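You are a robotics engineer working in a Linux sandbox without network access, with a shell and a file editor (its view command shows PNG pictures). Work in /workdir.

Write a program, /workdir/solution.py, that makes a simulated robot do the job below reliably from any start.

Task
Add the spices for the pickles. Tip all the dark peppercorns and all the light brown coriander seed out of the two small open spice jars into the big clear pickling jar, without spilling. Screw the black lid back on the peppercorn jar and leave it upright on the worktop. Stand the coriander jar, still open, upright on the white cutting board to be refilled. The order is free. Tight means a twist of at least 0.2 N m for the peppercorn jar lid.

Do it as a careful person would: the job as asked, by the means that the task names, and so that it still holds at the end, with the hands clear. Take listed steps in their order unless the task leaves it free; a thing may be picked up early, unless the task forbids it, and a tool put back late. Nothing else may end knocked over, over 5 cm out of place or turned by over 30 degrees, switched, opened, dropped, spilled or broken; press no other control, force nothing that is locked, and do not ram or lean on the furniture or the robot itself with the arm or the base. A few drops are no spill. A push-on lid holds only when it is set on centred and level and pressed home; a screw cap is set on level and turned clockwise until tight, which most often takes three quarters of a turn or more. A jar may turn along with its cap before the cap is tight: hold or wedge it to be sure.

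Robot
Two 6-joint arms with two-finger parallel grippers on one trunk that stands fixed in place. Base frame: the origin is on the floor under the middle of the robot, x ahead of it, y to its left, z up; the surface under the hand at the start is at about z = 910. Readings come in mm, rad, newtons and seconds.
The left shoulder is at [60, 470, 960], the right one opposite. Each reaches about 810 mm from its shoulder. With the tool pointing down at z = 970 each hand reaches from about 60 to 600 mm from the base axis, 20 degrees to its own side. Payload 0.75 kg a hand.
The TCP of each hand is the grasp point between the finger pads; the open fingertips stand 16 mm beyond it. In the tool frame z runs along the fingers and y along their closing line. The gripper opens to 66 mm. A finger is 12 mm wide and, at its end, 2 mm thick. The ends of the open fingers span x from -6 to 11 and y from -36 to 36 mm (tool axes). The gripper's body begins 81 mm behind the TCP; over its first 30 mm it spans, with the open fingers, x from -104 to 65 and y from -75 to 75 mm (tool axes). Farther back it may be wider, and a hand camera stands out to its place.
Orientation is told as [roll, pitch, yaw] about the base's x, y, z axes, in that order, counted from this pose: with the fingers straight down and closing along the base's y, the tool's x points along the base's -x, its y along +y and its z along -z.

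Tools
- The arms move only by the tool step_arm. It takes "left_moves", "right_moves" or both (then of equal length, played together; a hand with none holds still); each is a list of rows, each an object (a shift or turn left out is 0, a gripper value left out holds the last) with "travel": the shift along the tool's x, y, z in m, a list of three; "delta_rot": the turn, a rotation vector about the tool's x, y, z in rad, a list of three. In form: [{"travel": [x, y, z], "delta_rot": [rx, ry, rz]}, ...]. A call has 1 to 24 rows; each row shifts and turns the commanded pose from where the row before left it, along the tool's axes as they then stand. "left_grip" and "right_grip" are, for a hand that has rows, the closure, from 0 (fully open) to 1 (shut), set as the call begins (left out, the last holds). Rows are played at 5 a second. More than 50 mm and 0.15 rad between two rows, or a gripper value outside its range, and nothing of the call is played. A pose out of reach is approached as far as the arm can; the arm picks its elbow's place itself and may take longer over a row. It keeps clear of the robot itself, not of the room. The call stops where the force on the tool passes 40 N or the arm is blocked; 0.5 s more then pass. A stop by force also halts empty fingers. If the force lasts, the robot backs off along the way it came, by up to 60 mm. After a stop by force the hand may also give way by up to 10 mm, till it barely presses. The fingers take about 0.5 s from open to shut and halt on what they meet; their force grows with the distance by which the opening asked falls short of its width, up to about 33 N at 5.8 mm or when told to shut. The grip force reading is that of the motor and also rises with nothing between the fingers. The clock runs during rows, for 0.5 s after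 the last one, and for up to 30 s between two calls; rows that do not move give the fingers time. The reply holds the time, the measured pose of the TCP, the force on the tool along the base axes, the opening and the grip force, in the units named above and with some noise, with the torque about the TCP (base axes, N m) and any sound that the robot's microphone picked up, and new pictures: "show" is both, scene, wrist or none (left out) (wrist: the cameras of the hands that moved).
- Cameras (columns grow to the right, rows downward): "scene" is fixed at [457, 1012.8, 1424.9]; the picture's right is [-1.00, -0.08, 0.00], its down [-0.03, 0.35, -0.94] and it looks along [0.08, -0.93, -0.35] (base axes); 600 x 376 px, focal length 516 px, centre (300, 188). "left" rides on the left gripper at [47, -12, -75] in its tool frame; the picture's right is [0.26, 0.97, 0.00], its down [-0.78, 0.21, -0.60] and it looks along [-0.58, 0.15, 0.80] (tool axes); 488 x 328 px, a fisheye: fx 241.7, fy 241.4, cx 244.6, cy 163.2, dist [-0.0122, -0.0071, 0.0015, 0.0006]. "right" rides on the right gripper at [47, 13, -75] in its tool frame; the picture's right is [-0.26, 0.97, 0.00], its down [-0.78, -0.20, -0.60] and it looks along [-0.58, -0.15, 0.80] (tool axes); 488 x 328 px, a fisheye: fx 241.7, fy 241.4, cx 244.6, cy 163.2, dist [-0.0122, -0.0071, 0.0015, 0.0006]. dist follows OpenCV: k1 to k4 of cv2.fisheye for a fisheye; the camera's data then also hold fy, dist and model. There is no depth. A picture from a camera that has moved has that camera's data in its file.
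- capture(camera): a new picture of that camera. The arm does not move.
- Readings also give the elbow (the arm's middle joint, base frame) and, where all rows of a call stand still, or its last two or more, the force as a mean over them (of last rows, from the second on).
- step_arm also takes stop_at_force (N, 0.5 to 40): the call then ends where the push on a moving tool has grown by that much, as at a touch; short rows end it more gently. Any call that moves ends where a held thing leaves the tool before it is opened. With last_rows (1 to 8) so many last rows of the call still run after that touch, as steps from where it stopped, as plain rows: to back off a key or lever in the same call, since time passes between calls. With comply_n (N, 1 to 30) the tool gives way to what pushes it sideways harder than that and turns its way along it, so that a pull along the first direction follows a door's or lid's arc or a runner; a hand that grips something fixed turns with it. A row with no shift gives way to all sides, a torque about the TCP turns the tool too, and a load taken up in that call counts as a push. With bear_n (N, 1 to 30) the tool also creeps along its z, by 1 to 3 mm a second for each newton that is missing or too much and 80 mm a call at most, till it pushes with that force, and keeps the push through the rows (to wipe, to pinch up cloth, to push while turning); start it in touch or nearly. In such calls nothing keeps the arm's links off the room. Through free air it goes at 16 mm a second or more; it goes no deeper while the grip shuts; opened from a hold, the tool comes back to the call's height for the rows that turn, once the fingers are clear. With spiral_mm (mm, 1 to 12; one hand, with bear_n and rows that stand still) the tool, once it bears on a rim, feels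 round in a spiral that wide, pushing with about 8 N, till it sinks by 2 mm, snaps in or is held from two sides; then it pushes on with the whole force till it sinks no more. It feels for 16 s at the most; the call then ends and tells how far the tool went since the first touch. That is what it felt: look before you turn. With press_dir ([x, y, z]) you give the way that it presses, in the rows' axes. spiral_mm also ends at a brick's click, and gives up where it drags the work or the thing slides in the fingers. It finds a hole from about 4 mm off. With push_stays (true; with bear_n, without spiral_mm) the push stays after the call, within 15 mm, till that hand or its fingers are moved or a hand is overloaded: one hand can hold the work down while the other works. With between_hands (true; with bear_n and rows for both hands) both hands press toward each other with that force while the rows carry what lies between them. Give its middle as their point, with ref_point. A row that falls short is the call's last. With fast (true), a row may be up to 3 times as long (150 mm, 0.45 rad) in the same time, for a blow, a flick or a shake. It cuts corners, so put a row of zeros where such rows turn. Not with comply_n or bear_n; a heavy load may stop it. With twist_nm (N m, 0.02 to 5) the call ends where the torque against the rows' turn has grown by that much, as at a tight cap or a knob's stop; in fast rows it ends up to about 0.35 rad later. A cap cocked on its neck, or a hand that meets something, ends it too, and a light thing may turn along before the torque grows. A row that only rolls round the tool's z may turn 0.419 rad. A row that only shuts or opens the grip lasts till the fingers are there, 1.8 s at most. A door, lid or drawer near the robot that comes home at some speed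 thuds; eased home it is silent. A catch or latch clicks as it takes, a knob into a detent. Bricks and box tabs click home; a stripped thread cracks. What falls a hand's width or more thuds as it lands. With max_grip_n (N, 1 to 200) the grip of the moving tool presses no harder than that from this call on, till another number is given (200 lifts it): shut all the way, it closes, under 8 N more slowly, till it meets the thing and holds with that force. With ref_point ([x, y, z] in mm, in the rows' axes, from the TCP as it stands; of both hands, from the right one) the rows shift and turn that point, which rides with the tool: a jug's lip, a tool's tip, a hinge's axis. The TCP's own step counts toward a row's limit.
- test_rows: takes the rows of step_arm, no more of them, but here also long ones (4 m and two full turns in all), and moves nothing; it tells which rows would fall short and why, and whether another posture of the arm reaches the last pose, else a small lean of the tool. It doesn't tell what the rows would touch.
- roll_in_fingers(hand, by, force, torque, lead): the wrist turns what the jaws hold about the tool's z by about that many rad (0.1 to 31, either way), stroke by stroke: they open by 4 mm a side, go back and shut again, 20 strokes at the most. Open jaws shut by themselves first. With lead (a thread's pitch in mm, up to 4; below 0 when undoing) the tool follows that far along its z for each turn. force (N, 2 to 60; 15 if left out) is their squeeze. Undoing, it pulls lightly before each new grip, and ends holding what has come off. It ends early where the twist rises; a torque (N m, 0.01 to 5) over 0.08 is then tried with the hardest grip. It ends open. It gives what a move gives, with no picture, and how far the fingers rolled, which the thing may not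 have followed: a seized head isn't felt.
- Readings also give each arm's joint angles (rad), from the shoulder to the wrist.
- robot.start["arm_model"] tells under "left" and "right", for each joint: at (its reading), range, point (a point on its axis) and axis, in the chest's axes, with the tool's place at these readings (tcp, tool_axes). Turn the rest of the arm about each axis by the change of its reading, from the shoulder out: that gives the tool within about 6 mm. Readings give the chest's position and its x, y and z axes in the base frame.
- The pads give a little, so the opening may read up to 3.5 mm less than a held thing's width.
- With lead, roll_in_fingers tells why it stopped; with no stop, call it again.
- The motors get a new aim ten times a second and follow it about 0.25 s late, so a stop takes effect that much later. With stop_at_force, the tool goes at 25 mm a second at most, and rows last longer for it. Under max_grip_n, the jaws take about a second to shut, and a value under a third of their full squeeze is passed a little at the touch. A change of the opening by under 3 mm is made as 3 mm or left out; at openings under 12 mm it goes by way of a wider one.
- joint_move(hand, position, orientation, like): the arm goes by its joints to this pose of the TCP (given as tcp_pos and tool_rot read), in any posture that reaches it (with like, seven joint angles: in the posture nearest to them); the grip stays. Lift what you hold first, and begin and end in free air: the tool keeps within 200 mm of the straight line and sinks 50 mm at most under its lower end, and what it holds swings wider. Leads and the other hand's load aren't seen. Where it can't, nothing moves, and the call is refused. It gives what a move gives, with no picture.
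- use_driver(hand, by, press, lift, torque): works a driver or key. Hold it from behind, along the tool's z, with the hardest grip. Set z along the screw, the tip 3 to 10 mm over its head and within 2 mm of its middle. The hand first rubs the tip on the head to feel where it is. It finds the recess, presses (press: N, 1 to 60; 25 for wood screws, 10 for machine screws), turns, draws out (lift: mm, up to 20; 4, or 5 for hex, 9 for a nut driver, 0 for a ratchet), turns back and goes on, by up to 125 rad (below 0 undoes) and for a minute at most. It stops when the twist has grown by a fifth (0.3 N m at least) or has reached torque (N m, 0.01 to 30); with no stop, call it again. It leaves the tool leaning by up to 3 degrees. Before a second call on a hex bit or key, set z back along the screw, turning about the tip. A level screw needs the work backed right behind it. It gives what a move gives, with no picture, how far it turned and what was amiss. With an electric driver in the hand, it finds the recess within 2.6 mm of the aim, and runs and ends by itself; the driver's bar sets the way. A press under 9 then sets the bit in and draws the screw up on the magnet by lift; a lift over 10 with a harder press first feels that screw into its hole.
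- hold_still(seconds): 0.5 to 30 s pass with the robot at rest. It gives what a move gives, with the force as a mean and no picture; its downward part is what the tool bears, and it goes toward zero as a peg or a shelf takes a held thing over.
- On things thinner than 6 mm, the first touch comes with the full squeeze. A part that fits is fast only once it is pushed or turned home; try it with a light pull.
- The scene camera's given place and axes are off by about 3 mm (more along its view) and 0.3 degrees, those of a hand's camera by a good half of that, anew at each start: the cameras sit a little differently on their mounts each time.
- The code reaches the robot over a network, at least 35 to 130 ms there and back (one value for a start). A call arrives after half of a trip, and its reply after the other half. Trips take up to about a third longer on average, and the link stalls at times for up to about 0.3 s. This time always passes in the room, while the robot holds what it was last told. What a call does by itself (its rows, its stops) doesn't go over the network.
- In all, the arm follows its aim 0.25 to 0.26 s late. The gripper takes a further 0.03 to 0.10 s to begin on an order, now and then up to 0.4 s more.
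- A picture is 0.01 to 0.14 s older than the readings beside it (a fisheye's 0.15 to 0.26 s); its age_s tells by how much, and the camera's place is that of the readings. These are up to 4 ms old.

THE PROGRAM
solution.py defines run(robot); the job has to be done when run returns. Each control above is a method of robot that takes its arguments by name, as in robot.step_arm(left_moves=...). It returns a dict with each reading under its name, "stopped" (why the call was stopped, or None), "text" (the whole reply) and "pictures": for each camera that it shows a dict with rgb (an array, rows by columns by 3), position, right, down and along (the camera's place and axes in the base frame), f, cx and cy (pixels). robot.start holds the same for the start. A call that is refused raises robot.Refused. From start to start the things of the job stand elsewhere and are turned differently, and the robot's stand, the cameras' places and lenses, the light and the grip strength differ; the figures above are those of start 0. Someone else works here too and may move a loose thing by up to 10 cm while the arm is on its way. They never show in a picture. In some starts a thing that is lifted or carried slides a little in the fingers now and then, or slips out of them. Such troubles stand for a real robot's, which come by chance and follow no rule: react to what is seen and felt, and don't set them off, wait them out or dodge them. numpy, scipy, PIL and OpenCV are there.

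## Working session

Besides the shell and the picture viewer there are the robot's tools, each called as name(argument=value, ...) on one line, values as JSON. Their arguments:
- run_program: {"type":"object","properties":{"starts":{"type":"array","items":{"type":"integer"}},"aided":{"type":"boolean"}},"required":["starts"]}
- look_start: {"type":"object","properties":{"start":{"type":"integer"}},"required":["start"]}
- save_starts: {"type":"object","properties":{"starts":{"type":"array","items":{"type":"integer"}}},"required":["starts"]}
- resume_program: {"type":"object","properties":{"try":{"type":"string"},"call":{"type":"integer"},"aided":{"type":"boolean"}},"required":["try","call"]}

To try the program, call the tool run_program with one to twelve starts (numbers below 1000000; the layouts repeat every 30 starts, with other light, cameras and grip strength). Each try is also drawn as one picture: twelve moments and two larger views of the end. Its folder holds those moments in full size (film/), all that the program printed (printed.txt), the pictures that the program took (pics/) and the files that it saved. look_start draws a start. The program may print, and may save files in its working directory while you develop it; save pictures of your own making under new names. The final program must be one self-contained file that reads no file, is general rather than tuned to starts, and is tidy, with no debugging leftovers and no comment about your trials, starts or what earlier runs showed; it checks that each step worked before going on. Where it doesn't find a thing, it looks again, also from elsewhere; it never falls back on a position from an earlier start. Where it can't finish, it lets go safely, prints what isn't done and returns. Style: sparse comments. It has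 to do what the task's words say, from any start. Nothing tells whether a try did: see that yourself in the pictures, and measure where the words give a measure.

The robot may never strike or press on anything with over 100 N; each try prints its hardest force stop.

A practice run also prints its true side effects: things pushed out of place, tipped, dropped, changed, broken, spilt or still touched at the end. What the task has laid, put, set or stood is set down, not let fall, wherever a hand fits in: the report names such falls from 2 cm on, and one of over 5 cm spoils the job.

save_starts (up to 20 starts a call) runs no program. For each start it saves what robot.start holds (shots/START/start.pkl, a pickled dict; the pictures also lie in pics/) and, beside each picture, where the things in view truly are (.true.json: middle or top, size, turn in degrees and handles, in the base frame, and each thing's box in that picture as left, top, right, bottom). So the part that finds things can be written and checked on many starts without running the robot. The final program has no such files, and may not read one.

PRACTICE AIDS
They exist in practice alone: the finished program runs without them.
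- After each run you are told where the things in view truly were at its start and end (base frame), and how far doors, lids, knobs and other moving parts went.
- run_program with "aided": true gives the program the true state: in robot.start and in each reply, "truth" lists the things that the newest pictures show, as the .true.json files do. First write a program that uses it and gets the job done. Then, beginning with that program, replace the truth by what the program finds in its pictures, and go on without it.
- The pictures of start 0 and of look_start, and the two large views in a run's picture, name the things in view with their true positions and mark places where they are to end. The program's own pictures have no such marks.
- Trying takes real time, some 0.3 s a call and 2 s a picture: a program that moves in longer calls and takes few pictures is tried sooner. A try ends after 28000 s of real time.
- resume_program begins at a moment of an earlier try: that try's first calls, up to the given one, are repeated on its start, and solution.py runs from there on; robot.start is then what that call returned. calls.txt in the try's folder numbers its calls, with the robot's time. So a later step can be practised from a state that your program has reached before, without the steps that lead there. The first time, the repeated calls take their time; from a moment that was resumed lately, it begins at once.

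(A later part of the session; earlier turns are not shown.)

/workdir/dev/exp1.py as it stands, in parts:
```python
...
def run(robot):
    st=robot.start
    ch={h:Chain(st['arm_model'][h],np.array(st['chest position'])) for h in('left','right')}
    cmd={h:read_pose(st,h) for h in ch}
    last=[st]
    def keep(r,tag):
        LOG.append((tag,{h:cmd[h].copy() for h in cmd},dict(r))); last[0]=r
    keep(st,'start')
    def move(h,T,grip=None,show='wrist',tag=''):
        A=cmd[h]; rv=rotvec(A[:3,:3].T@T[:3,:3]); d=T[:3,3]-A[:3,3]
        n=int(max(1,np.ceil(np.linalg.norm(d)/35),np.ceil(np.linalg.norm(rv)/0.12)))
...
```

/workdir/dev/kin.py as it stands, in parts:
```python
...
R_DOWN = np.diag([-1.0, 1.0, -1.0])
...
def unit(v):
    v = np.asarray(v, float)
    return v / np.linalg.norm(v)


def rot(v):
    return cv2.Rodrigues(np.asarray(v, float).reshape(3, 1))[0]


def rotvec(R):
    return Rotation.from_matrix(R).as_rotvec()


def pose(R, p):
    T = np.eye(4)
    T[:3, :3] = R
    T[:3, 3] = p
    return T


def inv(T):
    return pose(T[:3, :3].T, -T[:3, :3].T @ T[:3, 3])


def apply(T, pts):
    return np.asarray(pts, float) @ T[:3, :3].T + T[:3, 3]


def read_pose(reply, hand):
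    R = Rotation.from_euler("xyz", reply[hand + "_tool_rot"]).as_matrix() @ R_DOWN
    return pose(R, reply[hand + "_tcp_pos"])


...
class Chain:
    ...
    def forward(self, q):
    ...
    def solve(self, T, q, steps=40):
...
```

```bash
cd /workdir/runs/003_start0; ls . pics film; cat calls.txt | cut -c1-200; grep -E "^[a-j] |^home" printed.txt
```

```text
.:
calls.txt
film
film.png
log.pkl
pics
printed.txt
solution.py

film:
00_0s.png
01_5s.png
02_10s.png
03_10s.png
04_17s.png
05_18s.png
06_24s.png
07_29s.png
08_36s.png
09_36s.png
10_41s.png
11_45s.png

pics:
000_left.json
000_left.png
000_right.json
000_right.png
000_scene.json
000_scene.png
001_left.json
001_left.png
002_left.json
002_left.png
003_left.json
003_left.png
005_left.json
005_left.png
006_left.json
006_left.png
007_left.json
007_left.png
009_left.json
009_left.png
010_left.json
010_left.png
012_left.json
012_left.png
012_scene.json
012_scene.png
013_left.json
013_left.png
014_left.json
014_left.png
015_left.json
015_left.png
016_right.json
016_right.png
018_right.json
018_right.png
019_right.json
019_right.png
020_right.json
020_right.png
022_right.json
022_right.png
023_right.json
023_right.png
024_right.json
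024_right.png
026_right.json
026_right.png
027_right.json
027_right.png
027_scene.json
027_scene.png
028_right.json
028_right.png
029_right.json
029_right.png
030_right.json
030_right.png
1 1.6 s step_arm
2 3.3 s step_arm
3 5.1 s step_arm
4 6.6 s step_arm
5 7.7 s step_arm
6 10.1 s step_arm
7 13.9 s step_arm
8 17.2 s step_arm
9 18.2 s step_arm
10 18.9 s step_arm
11 21.7 s step_arm
12 22.6 s step_arm
13 24.2 s step_arm
14 25.9 s step_arm
15 27.7 s step_arm
16 29.2 s step_arm
17 30.3 s step_arm
18 32.6 s step_arm
19 36.3 s step_arm
20 39.7 s step_arm
21 40.6 s step_arm
22 41.4 s step_arm
23 44.1 s step_arm
24 45.1 s step_arm
a left t 1.6 err [-2.  -1.4 -1.2] [ 0.1 -0.2  0.2] None [0.33, -0.152, 0.0, 1.264, -0.002, 2.028, 0.031] [-10.1, 4.2, -13.7]
b left t 3.3 err [-1.1 -0.4 -1.1] [0.4 0.1 0.2] None [0.618, 0.063, 0.0, 0.944, -0.009, 1.967, 0.014] [-11.2, 10.2, -13.4]
c left t 5.1 err [-2.7 -1.4 -1.1] [ 0.6 -0.2  0.2] None [0.897, 0.304, 0.0, 0.567, -0.01, 2.016, -0.007] [4.5, -3.7, 10.2]
c closed left t 6.6 err [-2.4 -1.4 -1.4] [ 0.7 -0.3  0.2] None [0.897, 0.304, 0.0, 0.567, -0.012, 2.016, -0.007] [-0.4, 2.4, 1.7]
d left t 7.7 err [-116.1   13.9   -0.8] [ 3.4  2.5 -9.2] None [0.857, 0.482, 0.0, 0.25, -0.012, 2.135, -0.014] [-6.4, 5.8, -4.9]
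e left t 10.1 err [-86.9  30.8   7. ] [ 3.8  3.4 -9.2] None [0.684, -0.445, 0.0, 1.562, 0.019, 1.588, -0.075] [7.0, -7.3, 10.8]
f left t 13.9 err [-88.4  30.4   6.6] [ 3.6  3.1 -9.2] None [0.693, -0.452, 0.0, 1.569, 0.016, 1.583, -1.639] [6.8, -5.6, 8.6]
g left t 17.2 err [-88.8  30.9   7.1] [ 3.6  3.1 -9. ] None [0.693, -0.456, 0.0, 1.569, 0.014, 1.583, -3.033] [7.6, -3.5, 9.4]
h left t 18.2 err [-106.8   44.3   44.2] [16.4 17.  -4.3] None [0.688, -0.524, 0.0, 1.7, 0.038, 1.415, -3.058] [5.1, -6.5, 10.9]
i left t 18.9 err [-146.4    5.6  111.9] [16.4 17.  -4.5] None [0.682, -0.529, 0.0, 1.714, 0.044, 1.408, -3.067] [5.4, -6.2, 10.7]
j left t 21.7 err [-107.6  -20.8   96.4] [ 20.1   5.9 -21.7] None [0.883, -0.106, 0.0, 0.829, -0.171, 2.189, -1.831] [-7.2, 7.9, -18.8]
home left t 22.6 err [ -41.9 -183.1  133.7] [  16.9   -8.8 -138.4] None [0.878, -0.11, 0.0, 0.857, -0.222, 2.19, -1.702] [7.9, -10.9, 17.8]
a right t 24.2 err [-2.8  0.7  0.6] [ 0.  -0.4 -0.1] None [0.328, -0.154, 0.0, 1.258, -0.002, 2.032, 0.03] [-9.1, -4.7, -12.7]
b right t 25.9 err [-1.3 -1.8 -0.3] [-0.6  0.4 -0.3] None [0.614, 0.065, 0.0, 0.937, -0.009, 1.977, 0.014] [-10.9, -9.9, -12.7]
c right t 27.7 err [ 0.3  0.1 -0.5] [-0.5 -0.2 -0.3] None [0.888, 0.309, 0.0, 0.553, -0.007, 2.023, -0.012] [-12.7, -16.2, -20.0]
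c closed right t 29.2 err [ 0.   0.6 -0.6] [-0.5 -0.2 -0.1] None [0.888, 0.311, 0.0, 0.553, -0.007, 2.023, -0.016] [-0.3, -1.6, 2.4]
d right t 30.3 err [-114.1  -14.4   -1.9] [-3.5  2.6  9.4] None [0.852, 0.489, 0.0, 0.243, -0.009, 2.138, -0.021] [-1.1, -0.3, 1.9]
e right t 32.6 err [-89.  -30.8   7.8] [-3.7  3.4  9.4] None [0.688, -0.449, 0.0, 1.562, 0.021, 1.593, -0.077] [6.5, 6.2, 11.1]
f right t 36.3 err [-88.9 -32.1   7.2] [-3.4  3.2  9.2] None [0.684, -0.457, 0.0, 1.571, 0.021, 1.583, -1.646] [3.5, 4.0, 5.0]
g right t 39.7 err [-89.3 -32.1   7.4] [-3.6  3.1  8.8] None [0.691, -0.457, 0.0, 1.573, 0.014, 1.583, -3.032] [5.2, 1.8, 2.6]
h right t 40.6 err [-106.5  -45.2   44.4] [-16.5  16.8   4.4] None [0.688, -0.524, 0.0, 1.7, 0.038, 1.419, -3.061] [5.9, 6.9, 10.7]
i right t 41.4 err [-146.3   -5.9  112.1] [-16.4  17.    4.3] None [0.682, -0.527, 0.0, 1.71, 0.04, 1.412, -3.061] [5.3, 6.2, 9.8]
j right t 44.1 err [-106.6   21.3   95.9] [-20.2   6.1  21.7] None [0.883, -0.101, 0.0, 0.827, -0.173, 2.19, -1.833] [-6.5, -8.0, -20.1]
home right t 45.1 err [-43.  183.8 133.8] [-17.1  -9.3 138.8] None [0.881, -0.11, 0.0, 0.855, -0.222, 2.192, -1.702] [7.6, 10.6, 15.0]
```

View /workdir/runs/003_start0/film.png

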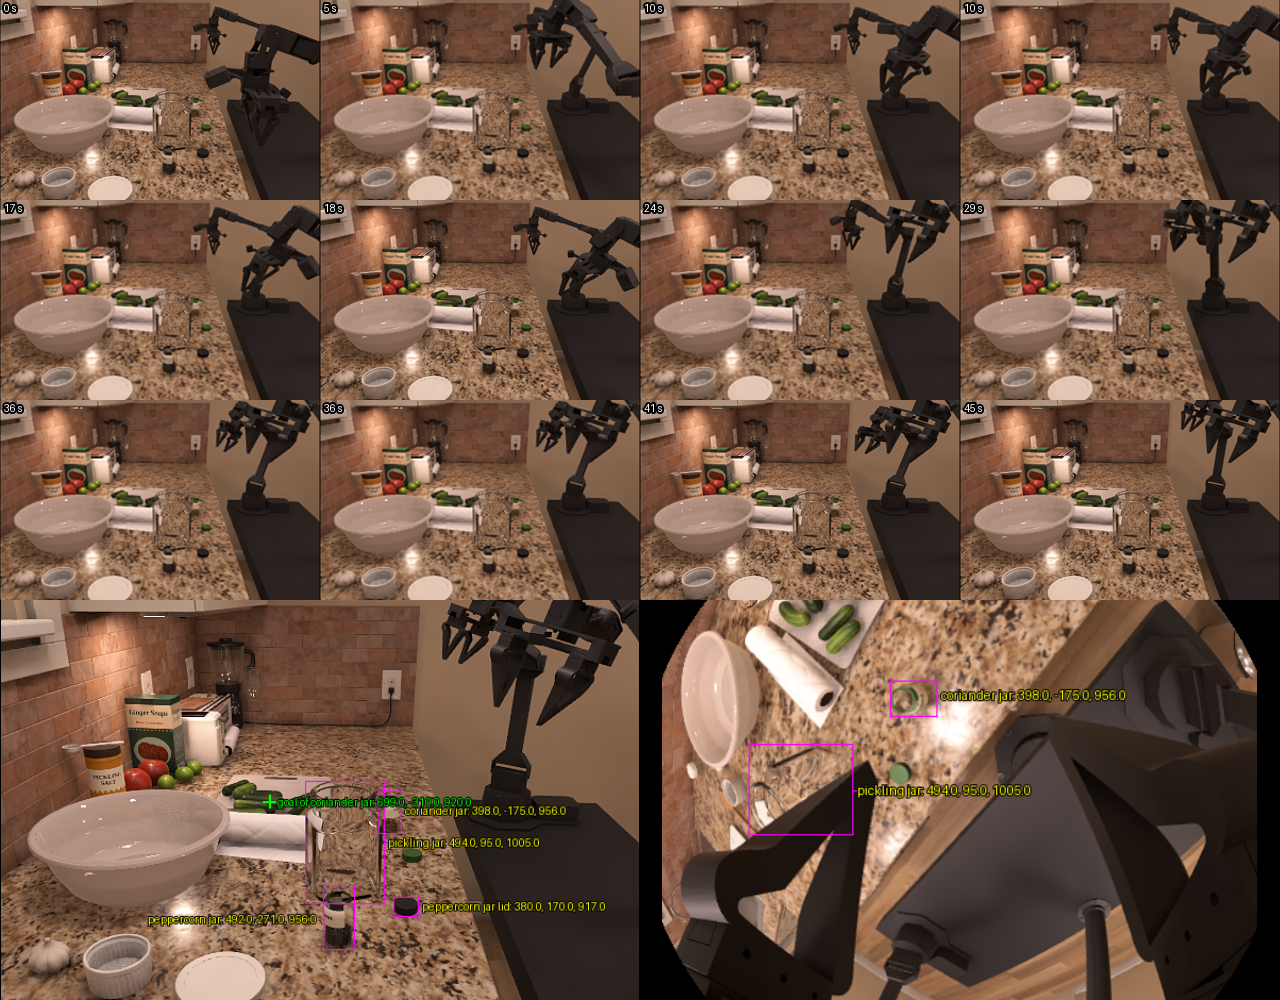

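```bash
cd /workdir/dev; cat > sheet.py <<'E'
import cv2,sys,numpy as np,glob,os
def sheet(ims,out,cols=3,labels=None,sc=1):
    L=[]
    h=max(i.shape[0] for i in ims); w=max(i.shape[1] for i in ims)
    for k,im in enumerate(ims):
        if im.ndim==2: im=cv2.cvtColor(im,cv2.COLOR_GRAY2BGR)
        c=np.zeros((h,w,3),np.uint8); c[:im.shape[0],:im.shape[1]]=im
        if sc!=1: c=cv2.resize(c,None,fx=sc,fy=sc,interpolation=cv2.INTER_CUBIC if sc>1 else cv2.INTER_AREA)
        if labels: cv2.putText(c,str(labels[k]),(5,18),0,0.55,(0,255,255),2)
        L.append(c)
    while len(L)%cols: L.append(L[0]*0)
    cv2.imwrite(out,np.vstack([np.hstack(L[i:i+cols]) for i in range(0,len(L),cols)]))
if __name__=='__main__':
    fs=sys.argv[3:]
    sheet([cv2.imread(f) for f in fs],'/workdir/pics/s.png',int(sys.argv[1]),[os.path.basename(f)[:-4] for f in fs],float(sys.argv[2]))
E
cd ../runs/003_start0/pics; python3 /workdir/dev/sheet.py 3 1 002_left.png 003_left.png 005_left.png 006_left.png 009_left.png 012_left.png 018_right.png 019_right.png 024_right.png
```

```text
(no output)
```

View /workdir/pics/s.png

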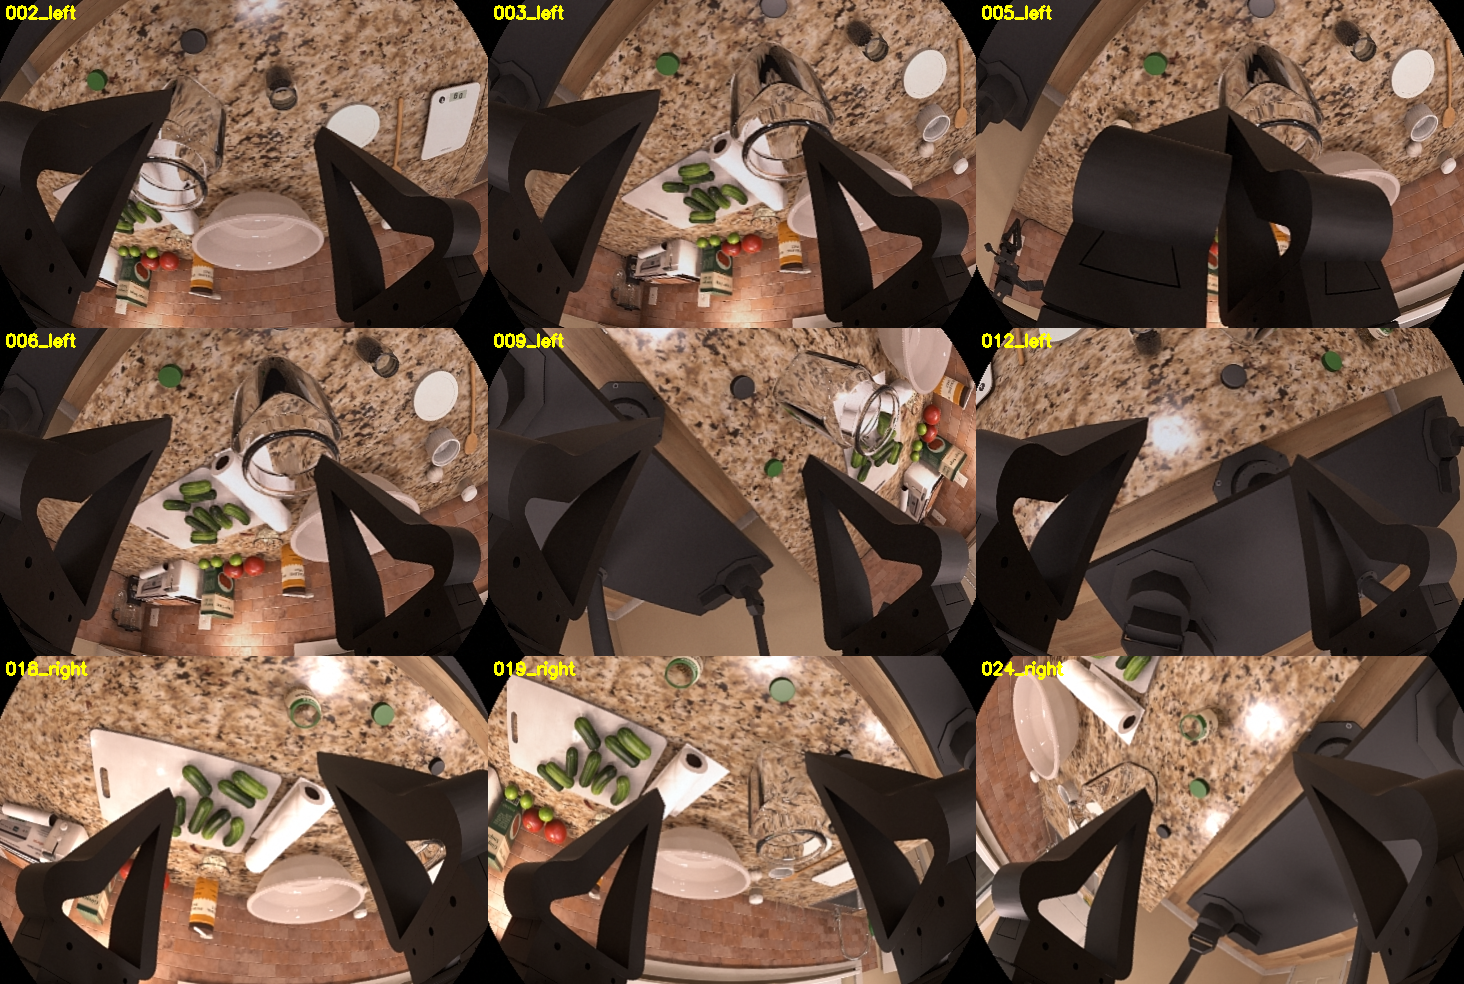

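```bash
cd /workdir/dev; cat > vis0.py <<'E'
from kin import *
from scipy import ndimage
TOP=910.0
CELL=2.0
X0,X1,Y0,Y1=200,900,-800,700
GX,GY=np.meshgrid(np.arange(X0,X1,CELL),np.arange(Y0,Y1,CELL),indexing='ij')
GRID=np.dstack([GX,GY,np.full(GX.shape,TOP)]).astype(np.float32)

class View:
    def __init__(self,pic):
        self.rgb=np.ascontiguousarray(pic['rgb'][...,:3])
        u,_,vt=np.linalg.svd(np.column_stack([pic['right'],pic['down'],pic['along']]))
        self.read=pose(u@vt,pic['position']); self.T=self.read.copy()
        self.f=np.array([pic['f'],pic.get('fy',pic['f'])]); self.c=np.array([pic['cx'],pic['cy']])
        self.dist=pic.get('dist')
        self.gray=cv2.cvtColor(self.rgb,cv2.COLOR_RGB2GRAY).astype(np.float32)
        g=cv2.GaussianBlur(self.gray,(0,0),1)
        dark=cv2.morphologyEx((g<0.42*np.percentile(g,75)).astype(np.uint8),cv2.MORPH_OPEN,np.ones((11,11),np.uint8))
        self.clear=cv2.dilate(dark,np.ones((7,7),np.uint8))==0
    def project(self,P):
        Q=(np.asarray(P)-self.T[:3,3])@self.T[:3,:3]
        if self.dist is None:
            return Q[...,:2]/np.maximum(Q[...,2:],1e-3)*self.f+self.c
        r=np.hypot(Q[...,0],Q[...,1])+1e-9
        t=np.arctan2(r,Q[...,2]); t2=t*t; k=self.dist
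        d=t*(1+t2*(k[0]+t2*(k[1]+t2*(k[2]+t2*k[3]))))
        return Q[...,:2]*(d/r)[...,None]*self.f+self.c
    def rays(self,px):
        m=(np.asarray(px,float)-self.c)/self.f
        if self.dist is None:
            v=np.concatenate([m,np.ones_like(m[...,:1])],-1); return v/np.linalg.norm(v,axis=-1,keepdims=True)
        d=np.linalg.norm(m,axis=-1)+1e-9; t=d.copy(); k=self.dist
        for _ in range(5):
            t2=t*t; t=d/(1+t2*(k[0]+t2*(k[1]+t2*(k[2]+t2*k[3]))))
        return np.concatenate([m*(np.sin(t)/d)[...,None],np.cos(t)[...,None]],-1)
    def ortho(self,img=None):
        px=self.project(GRID).astype(np.float32)
        d=self.T[:3,3]-GRID; r=np.linalg.norm(d,axis=-1)
        ok=cv2.remap(self.clear.astype(np.uint8),px,None,cv2.INTER_NEAREST)>0
        ok&=d[...,2]/r>0.3
        return cv2.remap(self.gray if img is None else img,px,None,cv2.INTER_LINEAR),ok

def bandpass(g,ok):
    w=ok.astype(np.float32); l=np.log(g+10)*w
    b=lambda a,s:cv2.GaussianBlur(a,(0,0),s)
    return (b(l,0.8)/(b(w,0.8)+1e-4)-b(l,6)/(b(w,6)+1e-4))*w

def match(a,oka,b,okb,reach,half=12,step=14,least=0.6):
    out=[]
    full=cv2.erode(oka.astype(np.uint8),np.ones((2*half+1,)*2,np.uint8),borderValue=0)>0
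    near=cv2.dilate(okb.astype(np.uint8),np.ones((reach+1,)*2,np.uint8))>0
    m=half+reach
    for i in range(m,a.shape[0]-m,step):
        for j in range(m,a.shape[1]-m,step):
            if not(full[i,j] and near[i,j]): continue
            t=a[i-half:i+half+1,j-half:j+half+1]
            if t.std()<0.04: continue
            s=cv2.matchTemplate(b[i-m:i+m+1,j-m:j+m+1],t,cv2.TM_CCOEFF_NORMED)
            _,v,_,(x,y)=cv2.minMaxLoc(s)
            if v<least or not(0<x<2*reach and 0<y<2*reach): continue
            if not okb[i+y-reach-half:i+y-reach+half+1,j+x-reach-half:j+x-reach+half+1].all(): continue
            dy=0.5*(s[y-1,x]-s[y+1,x])/(s[y-1,x]-2*v+s[y+1,x]); dx=0.5*(s[y,x-1]-s[y,x+1])/(s[y,x-1]-2*v+s[y,x+1])
            out.append((i,j,i+y+dy-reach,j+x+dx-reach,v))
    o=np.array(out).reshape(-1,5)
    f=lambda ij:np.c_[X0+ij[:,0]*CELL,Y0+ij[:,1]*CELL,np.full(len(ij),TOP)]
    return f(o[:,:2]),f(o[:,2:4]),o[:,4]

def pairs_of(views,reach):
    O=[]
    for v in views:
        g,ok=v.ortho(); O.append((bandpass(g,ok),ok))
    pairs=[]
    for i in range(len(views)):
        for j in range(i):
            A,B,s=match(*O[i],*O[j],reach)
            if len(A)<10: continue
            H,inl=cv2.findHomography(A[:,:2],B[:,:2],cv2.RANSAC,3.0 if reach>6 else 2.0)
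            if H is None or inl.sum()<10: continue
            inl=inl.ravel()>0
            loc=lambda v,P:(lambda Q:Q/np.linalg.norm(Q,axis=1,keepdims=True))((P-v.T[:3,3])@v.T[:3,:3])
            pairs.append((i,j,loc(views[i],A[inl]),loc(views[j],B[inl])))
    return pairs

def nudge(T,d): return pose(rot(d[3:])@T[:3,:3],T[:3,3]+d[:3])
def pair_res(Ti,Tj,a,b):
    d=a@Ti[:3,:3].T; X=Ti[:3,3]+d*((TOP-Ti[2,3])/d[:,2])[:,None]
    Q=(X-Tj[:3,3])@Tj[:3,:3]
    return (Q/np.linalg.norm(Q,axis=1,keepdims=True)-b)*240
def adjust(views,pairs,sig,its=6):
    n=len(views); eps=np.array([.01]*3+[1e-5]*3)
    for it in range(its):
        H=np.zeros((6*n,6*n)); g=np.zeros(6*n); rs=[]
        for k,v in enumerate(views):
            e=np.r_[v.T[:3,3]-v.read[:3,3],rotvec(v.T[:3,:3]@v.read[:3,:3].T)]
            w=1/np.repeat(sig[k],3)**2; s=slice(6*k,6*k+6); H[s,s]+=np.diag(w); g[s]+=w*e
        for i,j,a,b in pairs:
            Ti,Tj=views[i].T,views[j].T; r=pair_res(Ti,Tj,a,b); rs.append(np.linalg.norm(r,axis=1))
            J=[(pair_res(nudge(Ti,np.eye(6)[k]*eps),Tj,a,b)-r).ravel()/eps[k] for k in range(6)]+[(pair_res(Ti,nudge(Tj,np.eye(6)[k]*eps),a,b)-r).ravel()/eps[k] for k in range(6)]
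            J=np.array(J).T; w=np.repeat(1/(1+(rs[-1]/(0.5 if it>1 else 20))**2),3)
            ix=np.r_[6*i:6*i+6,6*j:6*j+6]; H[np.ix_(ix,ix)]+=J.T@(J*w[:,None]); g[ix]+=J.T@(w*r.ravel())
        d=-np.linalg.solve(H,g)
        for k,v in enumerate(views): v.T=nudge(v.T,d[6*k:6*k+6])
    return np.median(np.concatenate(rs))
E
cat > t1.py <<'E'
from vis0 import *
import pickle,time
from sheet import sheet
L=pickle.load(open('../runs/003_start0/log.pkl','rb'))
V=[];names=[];sig=[];R=[]
for tag,cmd,r in L:
    for c,p in r['pictures'].items():
        if c=='scene' and tag!='start': continue
        V.append(View(p)); names.append((tag,c)); sig.append((3,0.005) if c=='scene' else (8,0.06)); R.append(r)
for reach in (28,8,4):
    t=time.time(); P=pairs_of(V,reach); t1=time.time(); print(len(P),sum(len(p[2]) for p in P),adjust(V,P,sig),t1-t,time.time()-t1)
for k,(v,n) in enumerate(zip(V,names)):
    cnt=sum(len(p[2]) for p in P if k in p[:2])
    s=''
    if n[1]!='scene':
        Tt=read_pose(R[k],n[1]); C=inv(Tt)@v.read; Tr=v.T@inv(C)
        s='tcp err %s  rot in tool %s  q %s'%((Tr[:3,3]-Tt[:3,3]).round(1),np.degrees(rotvec(Tt[:3,:3].T@Tr[:3,:3])).round(1),np.round(R[k][n[1]+'_joint angles'],1))
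    print(n,cnt,(v.T[:3,3]-v.read[:3,3]).round(1),np.degrees(rotvec(v.T[:3,:3]@v.read[:3,:3].T)).round(2),s)
S=[]
for v in V:
    g,ok=v.ortho(v.rgb); S.append(np.where(ok[...,None],g.astype(np.float32),np.nan))
M=np.nan_to_num(np.nanmedian(np.array(S),0)).astype(np.uint8)
cv2.imwrite('../pics/s.png',cv2.resize(M[::-1,::-1,::-1],None,fx=2,fy=2))
pickle.dump((V,names),open('v.pkl','wb'))
E
python3 t1.py 2>&1 | grep -v Warn
```

```text
  M=np.nan_to_num(np.nanmedian(np.array(S),0)).astype(np.uint8)
302 20464 0.1820363565810304 6.7265191078186035 0.5493893623352051
345 29969 0.12534923024615152 16.137825965881348 0.6645383834838867
344 27980 0.11629464688589979 12.818230867385864 0.6490113735198975
('start', 'scene') 2171 [ 0.2 -2.8  2.1] [0.16 0.12 0.29] 
('start', 'right') 1156 [ 0.3 -0.  -0.3] [-6.31 -1.61  0.81] tcp err [ 2.6 -7.5  2.8]  rot in tool [ 6.3 -1.6 -0.8]  q [-0.  -0.3  0.   1.6  0.   1.9  0. ]
('start', 'left') 984 [0.4 1.9 3.2] [ 2.56  0.39 -1.65] tcp err [0.3 4.  3.5]  rot in tool [-2.6  0.4  1.6]  q [ 0.  -0.3  0.   1.6 -0.   1.9  0. ]
('a', 'left') 1813 [1.2 1.  2.5] [ 2.38 -0.41 -1.27] tcp err [1.7 3.  2.9]  rot in tool [-2.4  0.3  1.3]  q [ 0.3 -0.2  0.   1.3 -0.   2.   0. ]
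('b', 'left') 1995 [ 1.7 -0.5  2.1] [ 2.31 -1.15 -1.09] tcp err [2.6 1.1 2.4]  rot in tool [-2.3  0.3  1.5]  q [ 0.6  0.1  0.   0.9 -0.   2.   0. ]
('c', 'left') 2309 [ 1.7 -2.4  0.9] [ 1.9  -1.66 -0.75] tcp err [ 2.9 -1.   1.1]  rot in tool [-2.2  0.4  1.4]  q [ 0.9  0.3  0.   0.6 -0.   2.  -0. ]
('c closed', 'left') 2245 [ 1.4 -2.7  0.8] [ 1.86 -1.71 -0.79] tcp err [ 2.7 -1.4  1. ]  rot in tool [-2.2  0.4  1.4]  q [ 0.9  0.3  0.   0.6 -0.   2.  -0. ]
('d', 'left') 1960 [-1.2 -3.3  0.5] [ 1.92 -1.45 -0.71] tcp err [-0.1 -1.9  0.5]  rot in tool [-2.1  0.5  1.3]  q [ 0.9  0.5  0.   0.2 -0.   2.1 -0. ]
('e', 'left') 1897 [2.7 1.2 2. ] [ 2.65 -1.83 -1.19] tcp err [3.4 2.2 2.2]  rot in tool [-2.4  0.5  2.4]  q [ 0.7 -0.4  0.   1.6  0.   1.6 -0.1]
('f', 'left') 1922 [ 1.6 -2.   4.3] [ 2.52 -1.78 -1.11] tcp err [2.5 0.9 1.6]  rot in tool [0.4 2.3 2.3]  q [ 0.7 -0.5  0.   1.6  0.   1.6 -1.6]
('g', 'left') 1970 [-1.2 -2.2  2.2] [ 2.53 -1.79 -1.11] tcp err [1.4 2.1 1.4]  rot in tool [ 2.3 -0.   2.3]  q [ 0.7 -0.5  0.   1.6  0.   1.6 -3. ]
('h', 'left') 2242 [-1.4 -2.9  2.9] [ 3.07 -1.74 -0.96] tcp err [1.1 2.1 2. ]  rot in tool [ 2.5 -0.5  2.6]  q [ 0.7 -0.5  0.   1.7  0.   1.4 -3.1]
('i', 'left') 2253 [-2.  -3.2  2.5] [ 2.8  -2.   -1.32] tcp err [0.9 1.4 1.6]  rot in tool [ 2.3 -0.1  2.9]  q [ 0.7 -0.5  0.   1.7  0.   1.4 -3.1]
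('j', 'left') 2225 [-0.2 -3.5  4.5] [ 1.78 -1.42 -0.92] tcp err [ 1.2 -0.8  2.9]  rot in tool [0.6 1.9 1.4]  q [ 0.9 -0.1  0.   0.8 -0.2  2.2 -1.8]
('home', 'left') 1820 [ 1.2 -5.5  5.2] [ 1.74 -0.97 -1.54] tcp err [ 1.4 -2.8  3.8]  rot in tool [0.4 1.5 2. ]  q [ 0.9 -0.1  0.   0.9 -0.2  2.2 -1.7]
('a', 'right') 1437 [ 0.2  3.7 -0.8] [-5.19 -3.28  0.01] tcp err [ 4.4 -3.   2.4]  rot in tool [ 5.9 -1.6 -0. ]  q [ 0.3 -0.2  0.   1.3 -0.   2.   0. ]
('b', 'right') 2487 [-1.5  6.1 -0.6] [-3.91 -4.41 -0.59] tcp err [3.8 1.1 2.6]  rot in tool [ 5.7 -1.5 -0.3]  q [ 0.6  0.1  0.   0.9 -0.   2.   0. ]
('c', 'right') 2163 [-4.   7.6 -1.3] [-2.3  -4.72 -1.27] tcp err [1.8 4.  1.6]  rot in tool [ 5.3 -1.2 -0.1]  q [ 0.9  0.3  0.   0.6 -0.   2.  -0. ]
('c closed', 'right') 2324 [-4.2  7.6 -0.9] [-2.26 -4.72 -1.31] tcp err [1.7 4.  2. ]  rot in tool [ 5.3 -1.2 -0. ]  q [ 0.9  0.3  0.   0.6 -0.   2.  -0. ]
('d', 'right') 2117 [-6.1  8.5 -0.6] [-1.97 -4.18 -1.78] tcp err [-0.6  4.7  2.1]  rot in tool [ 4.8 -1.2  0.5]  q [ 0.9  0.5  0.   0.2 -0.   2.1 -0. ]
('e', 'right') 2306 [ 1.9  0.1 -0.1] [-3.71 -5.05 -0.08] tcp err [ 6.1 -3.   3.1]  rot in tool [ 5.6 -1.1 -2.5]  q [ 0.7 -0.4  0.   1.6  0.   1.6 -0.1]
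('f', 'right') 2442 [ 3.1 -0.8  7.9] [-3.62 -4.85  0.14] tcp err [ 8.5 -4.9  4.3]  rot in tool [ 1.   5.3 -2.7]  q [ 0.7 -0.5  0.   1.6  0.   1.6 -1.6]
('g', 'right') 2288 [2.6 2.  6.2] [-3.55 -4.76  0.09] tcp err [10.  -3.5  4.6]  rot in tool [-5.   1.9 -2.6]  q [ 0.7 -0.5  0.   1.6  0.   1.6 -3. ]
('h', 'right') 2541 [2.  2.6 6.6] [-3.85 -4.75  0.36] tcp err [ 9.3 -3.4  5.1]  rot in tool [-4.8  1.5 -3.5]  q [ 0.7 -0.5  0.   1.7  0.   1.4 -3.1]
('i', 'right') 2535 [1.6 2.4 6.5] [-3.7  -4.94  0.43] tcp err [ 9.1 -3.3  5. ]  rot in tool [-4.8  1.8 -3.5]  q [ 0.7 -0.5  0.   1.7  0.   1.4 -3.1]
('j', 'right') 2123 [-1.8  1.   7.6] [-1.76 -4.38 -1.33] tcp err [ 5.3 -1.2  5.6]  rot in tool [0.6 4.8 0.5]  q [ 0.9 -0.1  0.   0.8 -0.2  2.2 -1.8]
('home', 'right') 2235 [-1.4  3.3  7.8] [-2.08 -4.2  -1.12] tcp err [5.3 0.4 6. ]  rot in tool [1.  4.7 0.4]  q [ 0.9 -0.1  0.   0.9 -0.2  2.2 -1.7]
```

View /workdir/pics/s.png

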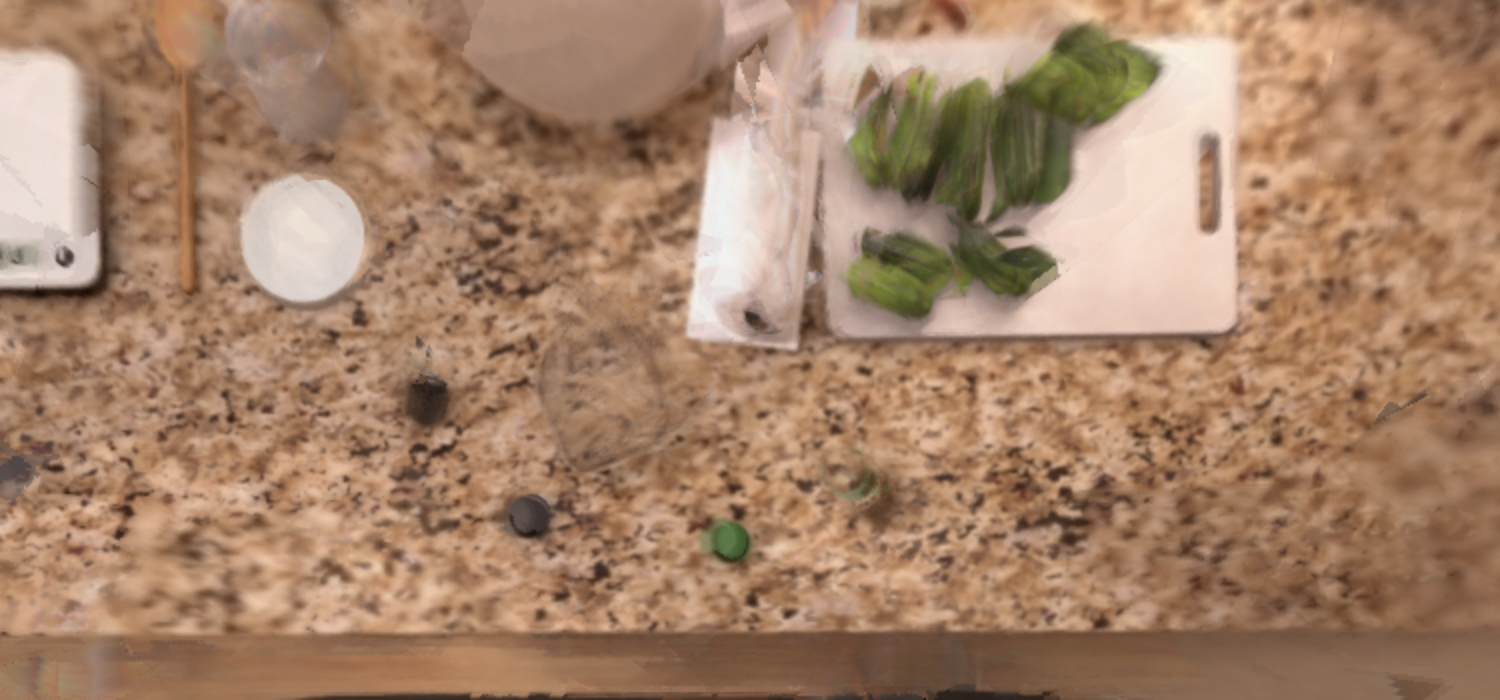

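```bash
cd /workdir/dev; cat > t2.py <<'E'
from vis0 import *
import pickle
from sheet import sheet
ims=[]
for s,h in((4,'left'),(17,'right'),(25,'right'),(24,'left')):
    st=pickle.load(open(f'../shots/{s}/start.pkl','rb'))
    v=View(st['pictures']['scene']); T=read_pose(st,h)
    xs=np.arange(-200,120,0.6); zs=np.arange(-300,40,0.6)
    Z,X=np.meshgrid(zs,xs,indexing='ij')
    P=apply(T,np.dstack([X,0*X,Z]))
    im=cv2.remap(v.rgb,v.project(P).astype(np.float32),None,cv2.INTER_CUBIC)
    im=(255*(im/255.)**0.5).astype(np.uint8)[...,::-1].copy()
    for x in range(-200,120,50): cv2.line(im,(int((x+200)/.6),0),(int((x+200)/.6),999),(0,255,0) if x else (0,0,255),1)
    for z in range(-300,40,50): cv2.line(im,(0,int((z+300)/.6)),(999,int((z+300)/.6)),(0,255,0) if z else (0,0,255),1)
    ims.append(im)
sheet(ims[:3],'../pics/s.png',3)
E
python3 t2.py
```

```text
(no output)
```

View /workdir/pics/s.png

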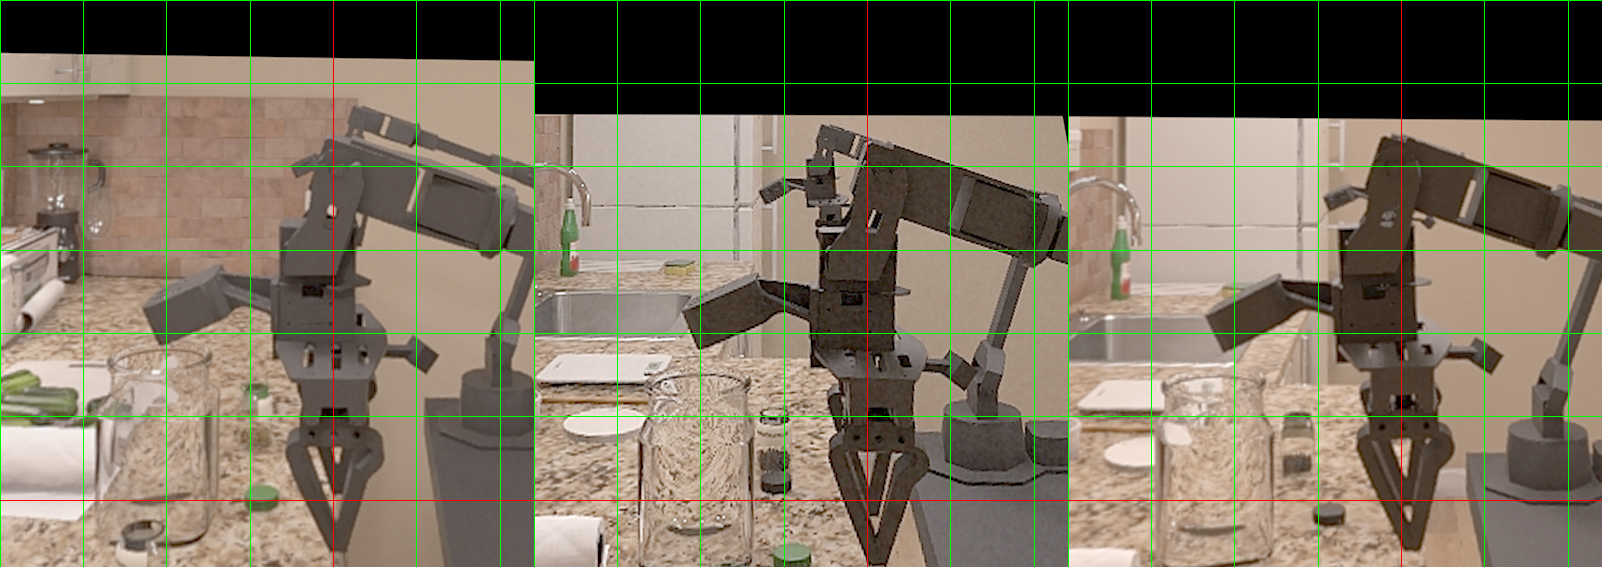

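```bash
cd /workdir/dev; cat > exp2.py <<'E'
import pickle, time
LOG=[]
def to_read(T):
    return dict(position=T[:3,3].tolist(),orientation=Rotation.from_matrix(T[:3,:3]@R_DOWN).as_euler('xyz').tolist())
def run(robot):
    st=robot.start
    ch={h:Chain(st['arm_model'][h],np.array(st['chest position'])) for h in('left','right')}
    LOG.append(('start',None,dict(st)))
    rng=np.random.default_rng(1)
    for h,s in(('left',1),('right',-1)):
        c=ch[h]; q0=c.at.copy(); p=st['pictures'][h]
        C=inv(read_pose(st,h))@pose(np.column_stack([p['right'],p['down'],p['along']]),p['position'])
        Q=[]
        while len(Q)<22:
            q=rng.uniform([-0.2,-0.8,0.2,-2,-1.0,-2.9],[1.0,0.6,2.2,2,2.1,2.9])
            T,pts,_=c.forward(q); K=T@C
            if abs(q[4])<0.3 or not 1190<T[2,3]<1290 or pts[4][2]<1150 or not 300<T[0,3]<650 or T[2,2]>-0.2 or s*T[1,3]<-50: continue
            d=K[:3,:3]@unit([0,-0.45,1]); 
            if d[2]>-0.55: continue
            X=K[:3,3]+d*(910-K[2,3])/d[2]
            if not(380<X[0]<620 and -400<X[1]<600): continue
            Q.append(q)
        cur=q0
        while Q:
            k=int(np.argmin([np.abs(q-cur).sum() for q in Q])); q=Q.pop(k); cur=q
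            T=c.forward(q)[0]
            try:
                r=robot.joint_move(hand=h,like=np.insert(q,2,0).tolist(),**to_read(T))
            except robot.Refused as e:
                print('refused',e); continue
            t1=r['t']
            r=robot.step_arm(**{h+'_moves':[{}]},show='wrist')
            qr=np.array(r[h+'_joint angles'])[c.keep]; M=read_pose(r,h)
            print(h,t1,r['t'],q.round(2),(qr-q).round(3),(M[:3,3]-T[:3,3]).round(1),(c.forward(qr)[0][:3,3]-M[:3,3]).round(1),r['stopped'])
            LOG.append(('tour',None,dict(r)))
        r=robot.joint_move(hand=h,like=np.insert(q0,2,0).tolist(),**to_read(c.home)); print(r['text'][:300])
    pickle.dump(LOG,open('log.pkl','wb'))
E
cat kin.py exp2.py > ../solution.py
```

```text
(no output)
```

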